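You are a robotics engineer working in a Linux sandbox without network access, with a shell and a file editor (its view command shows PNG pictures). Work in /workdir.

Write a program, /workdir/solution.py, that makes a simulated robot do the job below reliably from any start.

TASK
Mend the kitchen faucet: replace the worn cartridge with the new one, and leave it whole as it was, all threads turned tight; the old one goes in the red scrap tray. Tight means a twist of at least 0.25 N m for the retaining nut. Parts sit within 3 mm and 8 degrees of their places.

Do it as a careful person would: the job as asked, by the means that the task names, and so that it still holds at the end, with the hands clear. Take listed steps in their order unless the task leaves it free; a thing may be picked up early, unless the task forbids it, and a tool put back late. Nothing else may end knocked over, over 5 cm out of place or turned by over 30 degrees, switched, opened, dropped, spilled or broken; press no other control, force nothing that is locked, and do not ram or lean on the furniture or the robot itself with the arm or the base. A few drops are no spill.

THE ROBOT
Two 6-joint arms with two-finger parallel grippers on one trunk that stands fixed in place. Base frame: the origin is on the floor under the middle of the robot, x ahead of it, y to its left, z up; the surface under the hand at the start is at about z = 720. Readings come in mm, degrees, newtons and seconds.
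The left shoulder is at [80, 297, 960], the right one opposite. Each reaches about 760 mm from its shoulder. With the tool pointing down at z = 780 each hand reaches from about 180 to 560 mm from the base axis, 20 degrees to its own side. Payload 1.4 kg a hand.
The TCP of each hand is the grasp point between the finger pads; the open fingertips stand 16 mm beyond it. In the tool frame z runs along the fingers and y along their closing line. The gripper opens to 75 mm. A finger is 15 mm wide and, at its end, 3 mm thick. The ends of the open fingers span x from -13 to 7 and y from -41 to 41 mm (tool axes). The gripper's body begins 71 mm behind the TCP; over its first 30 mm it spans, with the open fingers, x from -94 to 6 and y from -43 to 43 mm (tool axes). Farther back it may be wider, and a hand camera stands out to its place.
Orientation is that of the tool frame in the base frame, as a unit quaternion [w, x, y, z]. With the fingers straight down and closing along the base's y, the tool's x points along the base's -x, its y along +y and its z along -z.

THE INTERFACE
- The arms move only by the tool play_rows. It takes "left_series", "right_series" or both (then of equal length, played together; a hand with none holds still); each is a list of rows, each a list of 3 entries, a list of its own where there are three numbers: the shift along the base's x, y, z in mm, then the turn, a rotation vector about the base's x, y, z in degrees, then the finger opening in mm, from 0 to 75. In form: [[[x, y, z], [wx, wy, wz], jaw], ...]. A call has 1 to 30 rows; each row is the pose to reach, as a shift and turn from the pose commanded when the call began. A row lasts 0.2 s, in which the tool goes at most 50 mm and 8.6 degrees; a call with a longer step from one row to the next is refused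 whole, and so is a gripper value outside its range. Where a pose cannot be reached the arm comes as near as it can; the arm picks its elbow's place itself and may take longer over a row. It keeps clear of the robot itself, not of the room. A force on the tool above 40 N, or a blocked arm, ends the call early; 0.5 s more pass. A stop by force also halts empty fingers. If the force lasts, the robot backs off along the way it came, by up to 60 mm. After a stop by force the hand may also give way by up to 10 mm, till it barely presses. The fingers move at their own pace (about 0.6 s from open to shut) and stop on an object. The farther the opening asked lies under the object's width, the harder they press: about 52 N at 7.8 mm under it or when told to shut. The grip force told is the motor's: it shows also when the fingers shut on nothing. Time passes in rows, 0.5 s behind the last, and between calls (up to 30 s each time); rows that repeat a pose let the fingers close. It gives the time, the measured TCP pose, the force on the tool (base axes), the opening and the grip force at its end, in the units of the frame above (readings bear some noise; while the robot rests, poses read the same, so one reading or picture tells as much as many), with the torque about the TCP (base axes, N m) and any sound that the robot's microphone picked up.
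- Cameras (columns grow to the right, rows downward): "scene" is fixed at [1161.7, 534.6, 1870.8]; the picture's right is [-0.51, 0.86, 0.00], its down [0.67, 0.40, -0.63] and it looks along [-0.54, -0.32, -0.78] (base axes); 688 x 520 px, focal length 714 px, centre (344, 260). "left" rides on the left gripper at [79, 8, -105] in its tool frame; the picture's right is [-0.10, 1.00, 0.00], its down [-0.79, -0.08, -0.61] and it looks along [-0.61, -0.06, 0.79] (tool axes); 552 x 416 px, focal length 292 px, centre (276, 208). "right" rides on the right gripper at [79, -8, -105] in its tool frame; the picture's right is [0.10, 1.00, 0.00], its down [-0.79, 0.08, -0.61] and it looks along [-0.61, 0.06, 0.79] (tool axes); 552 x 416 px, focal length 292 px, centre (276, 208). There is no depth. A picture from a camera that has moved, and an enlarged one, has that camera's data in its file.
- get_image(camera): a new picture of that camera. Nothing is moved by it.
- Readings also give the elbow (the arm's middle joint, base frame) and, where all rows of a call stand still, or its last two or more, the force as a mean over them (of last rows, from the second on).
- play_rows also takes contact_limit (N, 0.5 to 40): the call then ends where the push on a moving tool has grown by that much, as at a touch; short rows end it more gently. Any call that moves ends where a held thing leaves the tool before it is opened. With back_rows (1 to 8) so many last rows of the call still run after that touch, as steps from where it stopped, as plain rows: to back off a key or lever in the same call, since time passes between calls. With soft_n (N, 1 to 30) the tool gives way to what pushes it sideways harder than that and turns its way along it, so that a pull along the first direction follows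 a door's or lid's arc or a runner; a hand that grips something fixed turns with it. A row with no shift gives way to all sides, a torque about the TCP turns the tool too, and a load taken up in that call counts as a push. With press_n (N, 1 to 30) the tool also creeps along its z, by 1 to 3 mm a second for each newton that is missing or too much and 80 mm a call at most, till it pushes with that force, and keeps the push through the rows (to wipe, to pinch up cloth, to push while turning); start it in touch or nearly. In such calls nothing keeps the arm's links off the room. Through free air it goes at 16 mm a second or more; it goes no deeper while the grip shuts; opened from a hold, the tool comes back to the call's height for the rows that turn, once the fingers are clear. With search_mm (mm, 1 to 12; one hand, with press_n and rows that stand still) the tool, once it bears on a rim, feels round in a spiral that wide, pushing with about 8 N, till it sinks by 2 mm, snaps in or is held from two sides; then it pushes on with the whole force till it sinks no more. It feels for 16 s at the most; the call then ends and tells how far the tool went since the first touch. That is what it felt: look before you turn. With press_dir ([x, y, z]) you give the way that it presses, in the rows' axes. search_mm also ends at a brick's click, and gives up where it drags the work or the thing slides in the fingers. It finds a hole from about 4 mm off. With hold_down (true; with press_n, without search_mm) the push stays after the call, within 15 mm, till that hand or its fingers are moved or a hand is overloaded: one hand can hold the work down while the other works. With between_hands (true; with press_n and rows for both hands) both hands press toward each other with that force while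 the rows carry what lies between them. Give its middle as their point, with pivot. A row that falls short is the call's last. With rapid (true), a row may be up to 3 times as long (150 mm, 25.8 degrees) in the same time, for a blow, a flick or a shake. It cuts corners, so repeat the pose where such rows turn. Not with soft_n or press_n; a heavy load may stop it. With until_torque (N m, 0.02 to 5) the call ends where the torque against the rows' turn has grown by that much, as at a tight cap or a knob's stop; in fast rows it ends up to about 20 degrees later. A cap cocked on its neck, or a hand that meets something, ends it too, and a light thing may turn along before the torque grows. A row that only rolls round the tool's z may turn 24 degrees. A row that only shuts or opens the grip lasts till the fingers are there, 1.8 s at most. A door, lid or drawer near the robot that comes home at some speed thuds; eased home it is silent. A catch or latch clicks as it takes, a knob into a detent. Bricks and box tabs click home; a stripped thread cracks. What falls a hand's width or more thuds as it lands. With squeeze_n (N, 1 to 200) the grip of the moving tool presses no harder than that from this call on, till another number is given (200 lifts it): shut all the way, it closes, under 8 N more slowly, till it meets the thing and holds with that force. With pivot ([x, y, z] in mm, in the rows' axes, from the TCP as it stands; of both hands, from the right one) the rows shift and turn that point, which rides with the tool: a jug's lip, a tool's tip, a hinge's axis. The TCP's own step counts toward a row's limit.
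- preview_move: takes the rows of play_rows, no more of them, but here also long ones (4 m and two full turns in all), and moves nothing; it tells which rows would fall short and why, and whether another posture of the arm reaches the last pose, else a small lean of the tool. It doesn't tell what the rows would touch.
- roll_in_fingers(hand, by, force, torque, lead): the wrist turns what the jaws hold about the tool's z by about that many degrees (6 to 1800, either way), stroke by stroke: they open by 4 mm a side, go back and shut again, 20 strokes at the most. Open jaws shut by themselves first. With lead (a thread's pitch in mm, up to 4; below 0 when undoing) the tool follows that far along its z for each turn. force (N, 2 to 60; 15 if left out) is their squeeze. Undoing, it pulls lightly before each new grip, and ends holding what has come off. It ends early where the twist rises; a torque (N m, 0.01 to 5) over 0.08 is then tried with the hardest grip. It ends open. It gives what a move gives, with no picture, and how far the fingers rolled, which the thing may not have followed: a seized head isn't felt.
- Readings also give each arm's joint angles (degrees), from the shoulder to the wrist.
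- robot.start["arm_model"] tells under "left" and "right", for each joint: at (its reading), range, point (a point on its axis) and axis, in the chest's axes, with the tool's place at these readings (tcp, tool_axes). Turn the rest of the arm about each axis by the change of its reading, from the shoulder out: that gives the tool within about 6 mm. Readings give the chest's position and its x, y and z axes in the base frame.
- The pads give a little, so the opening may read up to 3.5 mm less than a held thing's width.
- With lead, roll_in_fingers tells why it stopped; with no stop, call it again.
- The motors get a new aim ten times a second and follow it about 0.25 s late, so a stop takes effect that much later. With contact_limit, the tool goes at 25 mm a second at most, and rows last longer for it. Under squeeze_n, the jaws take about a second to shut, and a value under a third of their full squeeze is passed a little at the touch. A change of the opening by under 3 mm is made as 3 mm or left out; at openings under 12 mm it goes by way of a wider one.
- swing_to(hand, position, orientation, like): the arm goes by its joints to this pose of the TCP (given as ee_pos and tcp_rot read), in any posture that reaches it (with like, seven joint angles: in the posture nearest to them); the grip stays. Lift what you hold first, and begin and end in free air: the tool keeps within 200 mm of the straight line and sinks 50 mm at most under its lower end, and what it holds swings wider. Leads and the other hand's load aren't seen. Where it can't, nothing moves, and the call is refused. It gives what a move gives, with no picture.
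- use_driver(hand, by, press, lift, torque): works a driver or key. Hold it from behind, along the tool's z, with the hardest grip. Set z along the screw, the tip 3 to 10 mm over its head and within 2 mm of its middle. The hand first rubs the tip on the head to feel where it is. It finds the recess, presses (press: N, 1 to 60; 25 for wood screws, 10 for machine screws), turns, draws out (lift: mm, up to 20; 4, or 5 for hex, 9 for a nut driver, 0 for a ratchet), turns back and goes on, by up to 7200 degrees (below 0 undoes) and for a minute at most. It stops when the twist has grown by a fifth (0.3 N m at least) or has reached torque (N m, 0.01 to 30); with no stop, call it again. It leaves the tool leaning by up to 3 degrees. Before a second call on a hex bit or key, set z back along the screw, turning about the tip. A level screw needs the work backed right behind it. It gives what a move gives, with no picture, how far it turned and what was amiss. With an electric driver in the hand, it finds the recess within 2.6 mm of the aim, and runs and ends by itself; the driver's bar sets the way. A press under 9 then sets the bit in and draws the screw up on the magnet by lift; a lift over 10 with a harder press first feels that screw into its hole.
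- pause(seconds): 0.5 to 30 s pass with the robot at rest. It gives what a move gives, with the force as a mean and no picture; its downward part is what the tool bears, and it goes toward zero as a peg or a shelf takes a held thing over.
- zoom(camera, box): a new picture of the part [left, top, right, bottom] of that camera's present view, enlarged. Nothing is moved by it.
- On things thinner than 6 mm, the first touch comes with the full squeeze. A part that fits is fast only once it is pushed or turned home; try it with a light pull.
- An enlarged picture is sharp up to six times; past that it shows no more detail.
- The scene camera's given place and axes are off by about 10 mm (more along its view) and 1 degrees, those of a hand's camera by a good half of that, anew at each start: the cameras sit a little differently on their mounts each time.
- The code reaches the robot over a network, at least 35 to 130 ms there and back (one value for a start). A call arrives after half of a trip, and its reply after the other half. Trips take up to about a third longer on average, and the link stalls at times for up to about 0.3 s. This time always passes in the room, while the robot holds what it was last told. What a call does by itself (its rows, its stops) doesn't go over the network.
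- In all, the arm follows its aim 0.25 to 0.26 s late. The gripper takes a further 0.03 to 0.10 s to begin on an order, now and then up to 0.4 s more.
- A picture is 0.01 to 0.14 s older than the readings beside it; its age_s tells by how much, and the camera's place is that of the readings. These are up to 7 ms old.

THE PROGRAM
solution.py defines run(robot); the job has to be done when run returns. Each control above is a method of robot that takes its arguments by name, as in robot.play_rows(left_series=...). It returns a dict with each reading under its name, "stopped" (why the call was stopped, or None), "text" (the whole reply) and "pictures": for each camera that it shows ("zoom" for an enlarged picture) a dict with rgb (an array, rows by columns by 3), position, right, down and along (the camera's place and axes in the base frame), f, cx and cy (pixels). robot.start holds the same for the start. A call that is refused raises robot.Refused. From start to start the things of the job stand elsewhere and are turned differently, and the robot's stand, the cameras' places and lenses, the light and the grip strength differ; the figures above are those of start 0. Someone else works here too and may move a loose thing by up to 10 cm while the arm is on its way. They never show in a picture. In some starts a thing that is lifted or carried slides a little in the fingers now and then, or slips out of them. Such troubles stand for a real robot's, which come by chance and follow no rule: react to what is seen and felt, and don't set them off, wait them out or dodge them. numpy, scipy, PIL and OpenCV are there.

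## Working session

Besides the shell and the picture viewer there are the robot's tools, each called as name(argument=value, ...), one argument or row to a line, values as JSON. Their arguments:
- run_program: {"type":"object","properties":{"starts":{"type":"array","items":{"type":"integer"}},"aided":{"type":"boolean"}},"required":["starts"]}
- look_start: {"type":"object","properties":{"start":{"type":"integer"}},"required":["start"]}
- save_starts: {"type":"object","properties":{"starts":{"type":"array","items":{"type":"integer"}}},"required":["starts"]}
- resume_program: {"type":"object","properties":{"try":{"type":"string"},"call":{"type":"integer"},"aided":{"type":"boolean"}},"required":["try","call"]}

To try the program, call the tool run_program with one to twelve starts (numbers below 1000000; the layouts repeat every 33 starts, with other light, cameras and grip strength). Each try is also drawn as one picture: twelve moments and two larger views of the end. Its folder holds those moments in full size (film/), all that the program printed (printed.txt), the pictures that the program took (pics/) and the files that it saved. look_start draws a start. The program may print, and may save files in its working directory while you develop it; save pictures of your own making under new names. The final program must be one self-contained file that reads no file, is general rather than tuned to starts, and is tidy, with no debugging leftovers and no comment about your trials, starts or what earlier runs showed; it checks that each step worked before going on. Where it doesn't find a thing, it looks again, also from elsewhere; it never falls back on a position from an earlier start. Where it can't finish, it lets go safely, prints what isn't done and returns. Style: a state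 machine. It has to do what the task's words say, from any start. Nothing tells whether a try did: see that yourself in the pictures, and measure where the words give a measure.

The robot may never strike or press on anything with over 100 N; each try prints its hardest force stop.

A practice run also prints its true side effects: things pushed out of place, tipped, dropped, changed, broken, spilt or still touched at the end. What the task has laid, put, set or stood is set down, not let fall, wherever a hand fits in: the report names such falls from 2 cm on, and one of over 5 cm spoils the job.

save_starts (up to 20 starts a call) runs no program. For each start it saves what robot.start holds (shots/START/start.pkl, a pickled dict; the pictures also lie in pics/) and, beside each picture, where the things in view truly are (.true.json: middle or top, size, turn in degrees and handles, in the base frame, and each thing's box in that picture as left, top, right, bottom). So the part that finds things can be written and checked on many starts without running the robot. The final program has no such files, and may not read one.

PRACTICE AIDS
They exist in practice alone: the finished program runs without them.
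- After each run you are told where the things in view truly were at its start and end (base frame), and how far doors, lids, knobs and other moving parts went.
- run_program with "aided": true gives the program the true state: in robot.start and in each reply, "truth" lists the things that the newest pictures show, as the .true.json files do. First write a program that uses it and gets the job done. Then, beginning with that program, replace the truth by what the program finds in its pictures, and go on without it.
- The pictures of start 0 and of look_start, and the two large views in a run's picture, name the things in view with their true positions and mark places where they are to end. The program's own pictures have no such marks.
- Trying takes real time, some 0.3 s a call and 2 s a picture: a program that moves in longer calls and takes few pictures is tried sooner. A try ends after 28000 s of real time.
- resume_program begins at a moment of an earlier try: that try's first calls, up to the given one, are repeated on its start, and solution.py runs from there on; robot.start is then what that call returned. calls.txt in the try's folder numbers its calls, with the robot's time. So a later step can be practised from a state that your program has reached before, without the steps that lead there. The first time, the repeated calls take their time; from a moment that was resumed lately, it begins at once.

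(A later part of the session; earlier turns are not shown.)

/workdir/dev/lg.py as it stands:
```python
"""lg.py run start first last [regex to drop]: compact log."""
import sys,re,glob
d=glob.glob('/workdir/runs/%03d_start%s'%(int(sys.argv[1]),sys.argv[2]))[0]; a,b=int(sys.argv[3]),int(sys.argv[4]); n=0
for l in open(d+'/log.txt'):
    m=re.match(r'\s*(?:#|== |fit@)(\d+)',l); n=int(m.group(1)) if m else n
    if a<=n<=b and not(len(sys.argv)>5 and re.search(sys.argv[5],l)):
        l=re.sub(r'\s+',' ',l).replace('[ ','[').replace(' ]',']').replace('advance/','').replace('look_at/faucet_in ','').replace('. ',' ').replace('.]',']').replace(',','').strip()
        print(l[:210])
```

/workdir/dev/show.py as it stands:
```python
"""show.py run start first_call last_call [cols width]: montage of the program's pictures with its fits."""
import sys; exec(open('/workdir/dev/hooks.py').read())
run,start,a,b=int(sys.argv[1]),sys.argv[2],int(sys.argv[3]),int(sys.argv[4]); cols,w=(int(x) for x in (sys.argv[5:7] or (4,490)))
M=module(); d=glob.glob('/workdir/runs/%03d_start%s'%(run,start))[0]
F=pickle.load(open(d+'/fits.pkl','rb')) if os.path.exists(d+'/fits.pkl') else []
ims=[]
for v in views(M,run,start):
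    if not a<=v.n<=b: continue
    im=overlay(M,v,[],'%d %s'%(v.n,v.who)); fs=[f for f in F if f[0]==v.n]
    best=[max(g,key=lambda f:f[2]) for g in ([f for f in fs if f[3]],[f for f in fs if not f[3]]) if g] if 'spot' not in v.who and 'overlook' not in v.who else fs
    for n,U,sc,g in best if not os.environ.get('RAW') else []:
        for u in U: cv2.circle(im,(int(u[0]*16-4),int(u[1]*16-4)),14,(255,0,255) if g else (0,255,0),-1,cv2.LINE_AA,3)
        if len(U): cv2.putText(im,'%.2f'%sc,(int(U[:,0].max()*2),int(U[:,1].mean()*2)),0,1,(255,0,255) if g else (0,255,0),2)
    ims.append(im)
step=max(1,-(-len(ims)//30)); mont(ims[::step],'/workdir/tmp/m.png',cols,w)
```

View /workdir/tmp/m.png

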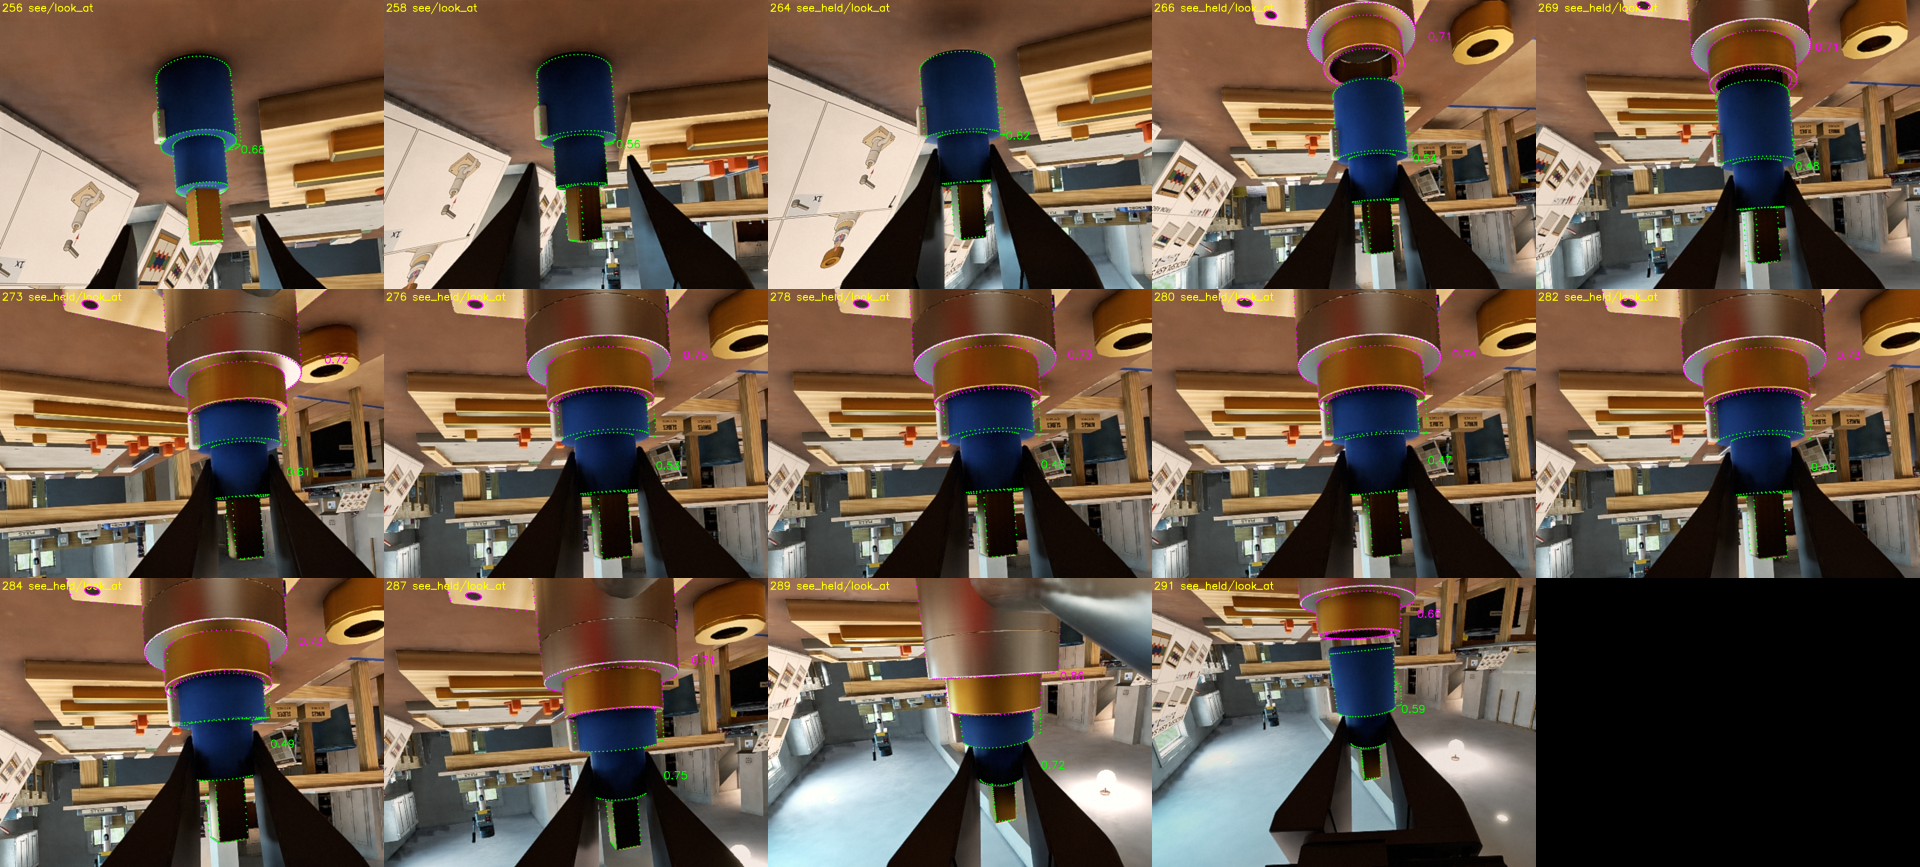

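```bash
cd /workdir; python dev/lg.py 26 11 25 66 'group|let_go|regrip' | grep -v -E "score 0\.[0-3]" | cut -c1-170; python dev/lg.py 26 11 238 256 'group|let_go|regrip' | cut -c1-150;  python dev/lg.py 26 13 226 262 'group|let_go|regrip' | grep -v -E "spot.*score 0\.[0-3]"| cut -c1-200
```

```text
fit@25 survey/spot [-21.8 -151.27 0.28] [-59.2 -0 -0] score 0.68 n 259
fit@25 survey/spot [-150.46 -149.82 0.41] [-0.2 -0.1 -0] score 0.65 n 147
== 25 NEXT_STEP [cpu 18]
== 25 TAKE lever [cpu 18]
#26 61s take p [-14.8 22.2 194.2] [-54.7 23.9 0.1] e [0.1 1 1.9] F [-0.9 -0.2 -0.9] Mz 0.03 gap 55.9
fit@27 take/see [0.14 -0.43 122.07] [91.2 2.3 0] score 0.75 n 234
#28 67s take p [-2.7 6 144.7] [-53.1 25.7 -1.9] e [0.2 1.3 -1] F [-1.6 0.0 0.2] Mz -0.03 gap 55.9
fit@29 take/see [0.27 -1.06 122.04] [91.1 3.2 0.1] score 0.67 n 230
#30 70s take/settle p [-0.9 5.2 143.1] [-53.3 26.2 -2] e [1.4 1.5 -0] F [-2.1 1.1 -0.5] Mz -0.01 gap 55.9
#31 71s take/settle p [-2.6 4.7 140.1] [-52.9 26.4 -2.3] e [-0.3 1 -3.1] F [1.9 -0.5 0.0] Mz -0.02 gap 55.9
#32 72s take/settle p [-3.1 3.4 140.4] [-52.9 26.5 -2.2] e [-0.8 -0.3 -2.8] F [0.8 0.9 -0.3] Mz 0.0 gap 55.9
#33 73s take/settle p [-1.2 3.5 144] [-53 26.8 -2.1] e [1.1 -0.3 0.8] F [-0.7 -0.3 -0.2] Mz 0.03 gap 55.9
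#34 74s grip/grip p [-1.5 3 144.5] [-53 26.8 -2.1] e [0.8 -0.7 1.3] F [-0.8 1.1 -0.3] Mz -0.02 gap 34.9
== 34 LIFT lever [cpu 22]
#35 77s lift p [-2.7 3.9 172.8] [-53 26.5 -2.2] e [-0.4 0.1 -1.6] F [0.0 -0.3 -0.6] Mz 0.01 gap 34.9
fit@36 lift/see_held [-1.55 0.3 150.58] [91.9 2.5 0.8] score 0.69 n 200
== 36 PUT_ASIDE lever [cpu 23]
#37 81s put_aside p [-145.4 40.9 145] [-48.8 39.7 -13.1] e [0.7 -0.6 75.8] F [0.1 -0.5 0.1] Mz -0.02 gap 0.0 heard: thud stopped in row 8 (left hand): the held thing left
!! TROUBLE Slipped('a part slipped out of the fingers')
== 37 RECOVER lever [cpu 24]
#38 83s recover/grip p [-145.7 40.5 145.1] [-49 39.6 -13.1] e [-0.3 -0.4 0.1] F [0.1 0.1 0.1] Mz 0.01 gap 55.9
== 38 LOCATE lever [cpu 24]
#39 86s find/overlook p [-178.5 57.4 201.6] [-30.9 0.3 0.1] e [0.3 -0.6 0.6] F [-1.2 1.4 -0.1] Mz -0.01 gap 55.9
fit@40 find/spot [-116.17 22.42 5.45] [110.2 18.4 -0] score 0.70 n 231
fit@40 find/spot [0.48 -16.26 5.48] [-150.2 18.4 -0] score 0.45 n 35
== 40 CHECK lever [cpu 29]
fit@41 check/see [-116.44 22.1 4.44] [109.4 18.3 0] score 0.40 n 233
!! TROUBLE Trouble('the lever is not where it was')
== 41 RECOVER lever [cpu 30]
#42 93s recover/grip p [-178.4 57.3 201.6] [-30.9 0.3 0.1] e [0.3 -0.5 0.4] F [-0.2 0.0 0.7] Mz 0.01 gap 55.9
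== 42 LOCATE lever [cpu 30]
#43 94s find/overlook p [-151.3 46.6 200.8] [-30.1 0.4 0] e [-0 -0.9 -0.2] F [-1.8 1.0 -0.7] Mz 0.0 gap 55.9
fit@44 find/spot [-115.6 23.86 5.43] [110.2 18.4 -0.1] score 0.69 n 229
fit@44 find/spot [-2.55 -14.53 5.5] [-159.7 18.4 -0] score 0.52 n 28
fit@44 find/spot [157.72 -264.14 5] [-79.3 18.4 -0] score 0.60 n 26
== 44 CHECK lever [cpu 37]
fit@45 check/see [-115.66 23.42 4.8] [109.8 18.5 0] score 0.48 n 230
!! TROUBLE Trouble('the lever is not where it was')
== 45 RECOVER lever [cpu 37]
#46 104s recover/grip p [-151.1 46.6 200.8] [-30.1 0.5 -0.1] e [0.2 -0.5 -0.1] F [-0.9 0.8 0.6] Mz -0.01 gap 55.9
== 46 LOCATE lever [cpu 37]
#47 105s find/overlook p [-150.8 48.6 201.1] [-29.6 -0.1 -0.1] e [0 -0.3 0.1] F [-1.6 1.2 -0.2] Mz 0.0 gap 55.9
fit@48 find/spot [-113.63 22.9 5.82] [110.7 18.4 -0] score 0.74 n 229
fit@48 find/spot [-3.48 -14.68 5.62] [-160.8 18.4 -0] score 0.69 n 34
fit@48 find/spot [88.1 -55.84 5.31] [-10.3 18.4 -0] score 0.52 n 23
== 48 CHECK lever [cpu 45]
fit@49 check/see [-115.9 23.93 5.69] [110.1 18.3 0.1] score 0.48 n 229
!! TROUBLE Trouble('the lever is not where it was')
== 49 RECOVER lever [cpu 45]
#50 114s recover/grip p [-150.5 48.6 201.1] [-29.6 -0.1 -0.1] e [0.3 -0.2 0.1] F [-1.1 0.3 -0.5] Mz 0.02 gap 55.9
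== 50 LOCATE lever [cpu 45]
#51 116s find/overlook p [-148.6 48.1 200.5] [-29.6 -0.1 -0.1] e [0.3 0.2 -0.5] F [-1.3 0.9 0.2] Mz -0.02 gap 55.9
fit@52 find/spot [-115.71 23.72 5.48] [110.1 18.4 -0.1] score 0.71 n 229
fit@52 find/spot [-3.61 -14.5 5.54] [-161 18.4 -0] score 0.60 n 34
fit@52 find/spot [139.3 -58.72 5.42] [139.9 18.4 0] score 0.42 n 77
== 52 CHECK lever [cpu 52]
fit@53 check/see [-115.62 23.4 4.66] [109.8 18.5 0] score 0.49 n 230
!! TROUBLE Trouble('the lever is not where it was')
== 53 RECOVER lever [cpu 52]
#54 124s recover/grip p [-148.4 48.1 200.5] [-29.6 0.1 -0.2] e [0.4 0.1 -0.3] F [-0.4 1.3 -0.7] Mz -0.01 gap 55.9
== 54 LOCATE lever [cpu 52]
#55 126s find/overlook p [-150.1 49.2 199.6] [-29.6 -0.3 -0.2] e [0.8 0.4 -1.4] F [1.3 -1.5 0.5] Mz 0.03 gap 55.9
fit@56 find/spot [-115.55 23.22 5.53] [110 18.4 -0] score 0.68 n 229
fit@56 find/spot [-2.57 -15.19 5.56] [-159.8 18.4 -0] score 0.55 n 29
fit@56 find/spot [100.24 -71.59 5.93] [90.3 18.4 -0] score 0.49 n 48
== 56 CHECK lever [cpu 60]
fit@57 check/see [-115.64 23.07 5.03] [109.8 18.4 0] score 0.46 n 229
!! TROUBLE Trouble('the lever is not where it was')
== 57 RECOVER lever [cpu 60]
#58 135s recover/grip p [-150.3 49.3 199.7] [-29.6 -0.3 -0.2] e [0.3 0.4 -0.7] F [1.0 -0.3 -0.1] Mz -0.01 gap 55.9
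== 58 LOCATE lever [cpu 60]
#59 137s find/overlook p [-150.3 49.3 199.7] [-29.6 -0.3 -0.2] e [0.4 1 -1.3] F [0.5 0.0 -0.1] Mz -0.01 gap 55.9
fit@60 find/spot [-115.73 23.19 5.72] [110 18.4 -0] score 0.68 n 229
fit@60 find/spot [-2.89 -15.26 5.52] [-159.8 18.4 -0] score 0.54 n 29
fit@60 find/spot [100.74 -71.56 6.07] [90.2 18.4 -0] score 0.52 n 48
== 60 CHECK lever [cpu 68]
fit@61 check/see [-115.61 23.04 5.06] [109.8 18.4 0] score 0.47 n 229
!! TROUBLE Trouble('the lever is not where it was')
== 61 RECOVER lever [cpu 68]
#62 146s recover/grip p [-150.4 49.3 199.9] [-29.6 -0.3 -0.2] e [0.2 0.6 -0.6] F [-0.4 -0.7 0.3] Mz 0.02 gap 55.9
== 62 LOCATE lever [cpu 68]
#63 148s find/overlook p [-151.1 47.9 200.8] [-29.7 -0.1 0.1] e [-0.2 -0.3 -0.2] F [-0.6 0.3 -0.9] Mz -0.02 gap 55.9
fit@64 find/spot [-114.01 21.34 5.83] [111.3 18.4 -0] score 0.73 n 229
fit@64 find/spot [72.02 -53.74 5.41] [-178.5 18.4 -0] score 0.48 n 50
== 64 CHECK lever [cpu 75]
fit@65 check/see [-115.54 23.14 5.67] [111.2 18.4 -0] score 0.52 n 229
== 65 NEXT_STEP lever [cpu 75]
== 65 TAKE dome [cpu 75]
#66 158s take p [-19.7 11.3 161.5] [-29.8 20.1 0.3] e [-0.9 0.5 2] F [1.2 -0.3 0.3] Mz 0.05 gap 75.0
#238 482s release p [-160.1 -136.6 111.2] [-62.2 20 -0] e [-0.1 -1.5 0.3] F [1.4 -1.4 -0.4] Mz -0.02 gap 43.6
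== 238 CHECK worn cartridge [cpu 103]
fit@239 check/see [-147.94 -153.38 5.08] [59 0.2 -0.1] score 0.83 n 289
== 239 NEXT_STEP worn cartridge [cpu 103]
== 239 TAKE new cartridge [cpu 103]
#240 486s take p [-46.3 -137.4 105.9] [-29.5 28.1 0.2] e [0.6 -1.2 2.9] F [0.3 0.3 0.3] Mz -0.02 gap 43.6
fit@241 take/see [-21.93 -150.12 -0.15] [-145.8 0.1 0.2] score 0.81 n 290
!! TROUBLE Trouble('the new cartridge is turned otherwise than it seemed')
== 241 RECOVER new cartridge [cpu 105]
#242 488s recover/grip p [-46.4 -137.3 105.6] [-29.5 28.1 0.2] e [0.3 -0.6 1.5] F [0.2 -0.1 0.2] Mz -0.01 gap 43.6
== 242 LOCATE new cartridge [cpu 105]
#243 491s find/overlook p [-126.7 -53.6 211.6] [-39.4 20.1 0.3] e [1.1 0.7 0.4] F [1.3 -1.1 1.2] Mz 0.0 gap 43.6
fit@244 find/spot [-20.31 -150.76 0.16] [-58.8 0 0] score 0.67 n 261
== 244 CHECK new cartridge [cpu 106]
fit@245 check/see [-21 -150.31 0.95] [33.5 0 -0.1] score 0.79 n 286
== 245 TAKE new cartridge [cpu 106]
#246 495s take p [-48.1 -137.3 106] [-26.9 28.2 -0.2] e [-0 -0.6 1.9] F [-0.3 -0.4 0.8] Mz 0.02 gap 43.6
fit@247 take/see [-23.19 -151.39 0.07] [-147.3 0.2 0.2] score 0.83 n 291
!! TROUBLE Trouble('the new cartridge is turned otherwise than it seemed')
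== 247 RECOVER new cartridge [cpu 107]
#248 497s recover/grip p [-48.2 -137.2 105.7] [-26.9 28.1 -0.2] e [-0.1 -0.2 0.8] F [-0.9 -0.8 -0.1] Mz 0.01 gap 43.6
== 248 LOCATE new cartridge [cpu 107]
#249 499s find/overlook p [-127.5 -55.9 207.7] [-39.5 20.1 0.1] e [1.3 -0.7 -3.5] F [1.7 -0.3 0.5] Mz 0.0 gap 43.6
fit@250 find/spot [-20.28 -150.78 0.38] [-51.1 0 0.1] score 0.66 n 260
== 250 CHECK new cartridge [cpu 109]
fit@251 check/see [-21.04 -150.43 1.16] [-61.4 -0.2 -0.1] score 0.81 n 260
== 251 TAKE new cartridge [cpu 109]
#252 504s take p [-48.1 -134.9 107.6] [-31.5 28 -0.7] e [-1.3 -0.4 3.3] F [-0.5 0.8 0.3] Mz 0.0 gap 43.6
fit@253 take/see [-24.08 -152.28 0.07] [27.6 -0 -0.2] score 0.72 n 280
!! TROUBLE Trouble('the new cartridge is turned otherwise than it seemed')
== 253 RECOVER new cartridge [cpu 110]
#254 506s recover/grip p [-48.3 -134.8 107.3] [-31.7 27.9 -0.5] e [-1 -0.2 1.7] F [-0.2 0.7 -0.2] Mz -0.02 gap 43.6
== 254 LOCATE new cartridge [cpu 110]
#255 508s find/overlook p [-128.4 -57.5 209.4] [-39.7 20.1 0.2] e [1.1 -1.6 -1.8] F [1.8 -1.9 -0.3] Mz 0.03 gap 43.6
fit@256 find/spot [-20.64 -150.91 0.3] [-59 0.1 0] score 0.68 n 260
== 256 CHECK new cartridge [cpu 111]
#227 416s release p [-32.7 -132.5 110.1] [-26.8 19.2 0.3] e [1.5 -0.2 -1.5] F [1.5 -1.4 -0.1] Mz -0.02 gap 43.9
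== 227 CHECK worn cartridge [cpu 48]
fit@228 check/see [-14.46 -142.61 7.48] [93.7 0.4 -0.1] score 0.84 n 289
== 228 NEXT_STEP worn cartridge [cpu 48]
== 228 TAKE new cartridge [cpu 48]
#229 420s take p [99.1 -126.3 89] [-58.7 51.9 -0.2] e [0.5 0.5 2.6] F [-0.5 -0.5 0.2] Mz 0.04 gap 43.9
fit@230 take/see [125.05 -182.11 0.14] [-73.3 0.1 -0.5] score 0.49 n 221
!! TROUBLE Trouble('the new cartridge is not where it was')
== 230 RECOVER new cartridge [cpu 49]
#231 422s recover/grip p [99.1 -126.2 88.8] [-58.7 51.9 -0.2] e [0.2 0.3 1.4] F [0.4 -0.6 -0.2] Mz 0.03 gap 43.9
== 231 LOCATE new cartridge [cpu 49]
#232 425s find/overlook p [-13.1 -57 186.7] [-36.9 30.4 0.4] e [1.7 -1.1 0.4] F [0.7 0.4 -0.9] Mz -0.01 gap 43.9
fit@233 find/spot [123.16 -172.57 0.93] [-70.8 0.1 -0.2] score 0.69 n 263
== 233 CHECK new cartridge [cpu 50]
fit@234 check/see [121.82 -171.46 1.86] [-68.5 -0.1 -0.1] score 0.84 n 263
== 234 TAKE new cartridge [cpu 50]
#235 429s take p [95.3 -126.5 94] [-57.4 51.8 -1] e [0.4 1.1 6.3] F [-1.0 0.9 14.8] Mz 0.13 gap 43.9
fit@236 take/see [121.49 -169.62 1.7] [-73.6 -0.2 0] score 0.81 n 231
#237 431s take p [90.9 -129.3 92.1] [-54.8 50.4 -7] e [-25.8 30.8 36.7] F [1.5 -1.6 7.6] Mz 0.12 gap 43.9 stopped in row 3 (left hand): the force on the tool changed
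!! TROUBLE Trouble('the fingers met something on their way to the new cartridge')
== 237 RECOVER new cartridge [cpu 51]
#238 432s recover/grip p [91 -129.4 92.1] [-54.9 50.4 -7] e [0.1 -0.1 0] F [1.3 -0.7 5.8] Mz 0.1 gap 43.9
== 238 LOCATE new cartridge [cpu 51]
#239 434s find/overlook p [-17.9 -54.6 181.7] [-37.4 30.3 0] e [0.1 -0.1 -4.5] F [0.4 -1.5 0.7] Mz 0.0 gap 43.9
fit@240 find/spot [124.04 -171.95 1.34] [-61 0.2 -0.2] score 0.66 n 261
== 240 CHECK new cartridge [cpu 52]
fit@241 check/see [122.67 -170.87 2.46] [18.4 0.1 -0] score 0.81 n 283
== 241 TAKE new cartridge [cpu 52]
#242 439s take p [98 -124.4 90] [-60.9 51.9 -0.5] e [-0.4 1.2 1.6] F [-0.3 -0.4 0.6] Mz 0.02 gap 43.9
fit@243 take/see [122.14 -170.66 3.32] [-73.3 -0.2 0.1] score 0.78 n 222
!! TROUBLE Trouble('the new cartridge is turned otherwise than it seemed')
== 243 RECOVER new cartridge [cpu 53]
#244 440s recover/grip p [97.9 -124.5 89.8] [-60.9 51.8 -0.6] e [-0.3 0.7 0.8] F [0.1 0.7 0.5] Mz 0.04 gap 43.9
== 244 LOCATE new cartridge [cpu 53]
#245 443s find/overlook p [-14.8 -56.8 185.1] [-37.5 30.5 0.1] e [2.4 -1.4 -1.1] F [1.9 -1.2 0.5] Mz 0.0 gap 43.9
fit@246 find/spot [124.01 -173.24 1] [-69.9 0.1 -0.2] score 0.73 n 262
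== 246 CHECK new cartridge [cpu 54]
fit@247 check/see [122.74 -172.24 2.02] [15.8 0.3 0.1] score 0.81 n 284
== 247 TAKE new cartridge [cpu 54]
#248 447s take p [87.3 -136.5 93] [-43.5 47.4 -0.4] e [-1.2 2.1 1.3] F [-0.4 0.3 1.0] Mz 0.04 gap 43.9
fit@249 take/see [122.71 -170.21 3.24] [8.5 0.3 0.2] score 0.73 n 271
!! TROUBLE Trouble('the new cartridge is turned otherwise than it seemed')
== 249 RECOVER new cartridge [cpu 55]
#250 449s recover/grip p [86.8 -136.2 90.6] [-43.6 47.1 -0.5] e [-1.2 1.6 -1.6] F [-1.6 0.4 0.9] Mz 0.05 gap 43.9
== 250 LOCATE new cartridge [cpu 55]
#251 451s find/overlook p [-15.2 -55.9 183.1] [-37 29.9 -0.1] e [1.5 -0.7 -3.2] F [1.3 -0.9 0.8] Mz 0.0 gap 43.9
fit@252 find/spot [123.69 -172.93 0.91] [19.3 0.3 0.1] score 0.68 n 283
== 252 CHECK new cartridge [cpu 56]
fit@253 check/see [122.51 -171.95 1.85] [13.7 0.3 0.1] score 0.82 n 282
== 253 TAKE new cartridge [cpu 56]
#254 455s take p [88.8 -136.5 92.4] [-45.7 47.8 -0.2] e [-0.8 0.5 0.9] F [-0.7 -0.5 0.0] Mz 0.0 gap 43.9
fit@255 take/see [122.56 -170.38 3.35] [1.6 0.2 0.1] score 0.72 n 261
!! TROUBLE Trouble('the new cartridge is turned otherwise than it seemed')
== 255 RECOVER new cartridge [cpu 57]
#256 457s recover/grip p [88.7 -136.4 92.1] [-45.7 47.8 -0.2] e [-0.6 0.4 0.3] F [0.3 -0.3 1.0] Mz 0.04 gap 43.9
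== 256 LOCATE new cartridge [cpu 57]
#257 459s find/overlook p [-15.3 -57.3 184.2] [-37.1 30.1 -0] e [1.6 -2.1 -2.1] F [1.6 -0.7 0.4] Mz -0.01 gap 43.9
fit@258 find/spot [123.61 -173.04 1.16] [-77.4 0.1 -0.2] score 0.68 n 268
== 258 CHECK new cartridge [cpu 58]
fit@259 check/see [122.11 -171.87 2.43] [12.5 0.1 -0.1] score 0.81 n 278
== 259 TAKE new cartridge [cpu 59]
#260 464s take p [93.9 -128.8 94.2] [-56.6 51.9 -0.4] e [-0.7 -0.4 5.9] F [-3.3 2.5 8.5] Mz 0.05 gap 43.9
fit@261 take/see [121.15 -170.55 1.91] [-73 -0.3 -0.1] score 0.81 n 234
#262 466s take p [101.8 -124.1 96.1] [-56.1 51.9 4.5] e [-12.9 37.7 40.9] F [1.7 -1.1 5.6] Mz -0.02 gap 43.9 stopped in row 3 (left hand): the force on the tool changed
!! TROUBLE Trouble('the fingers met something on their way to the new cartridge')
== 262 RECOVER new cartridge [cpu 60]
```

```bash
cd /workdir; python dev/show.py 26 11 34 66 5 384; cp tmp/m.png tmp/m1.png; python dev/show.py 26 13 228 258 5 384; cp tmp/m.png tmp/m2.png;  python dev/show.py 26 11 240 256 5 384; python -c "
import cv2,numpy as np
cv2.imwrite('tmp/m2.png',np.vstack([cv2.imread('tmp/m2.png'),cv2.imread('tmp/m.png')[:289]]))"
```

```text
(no output)
```

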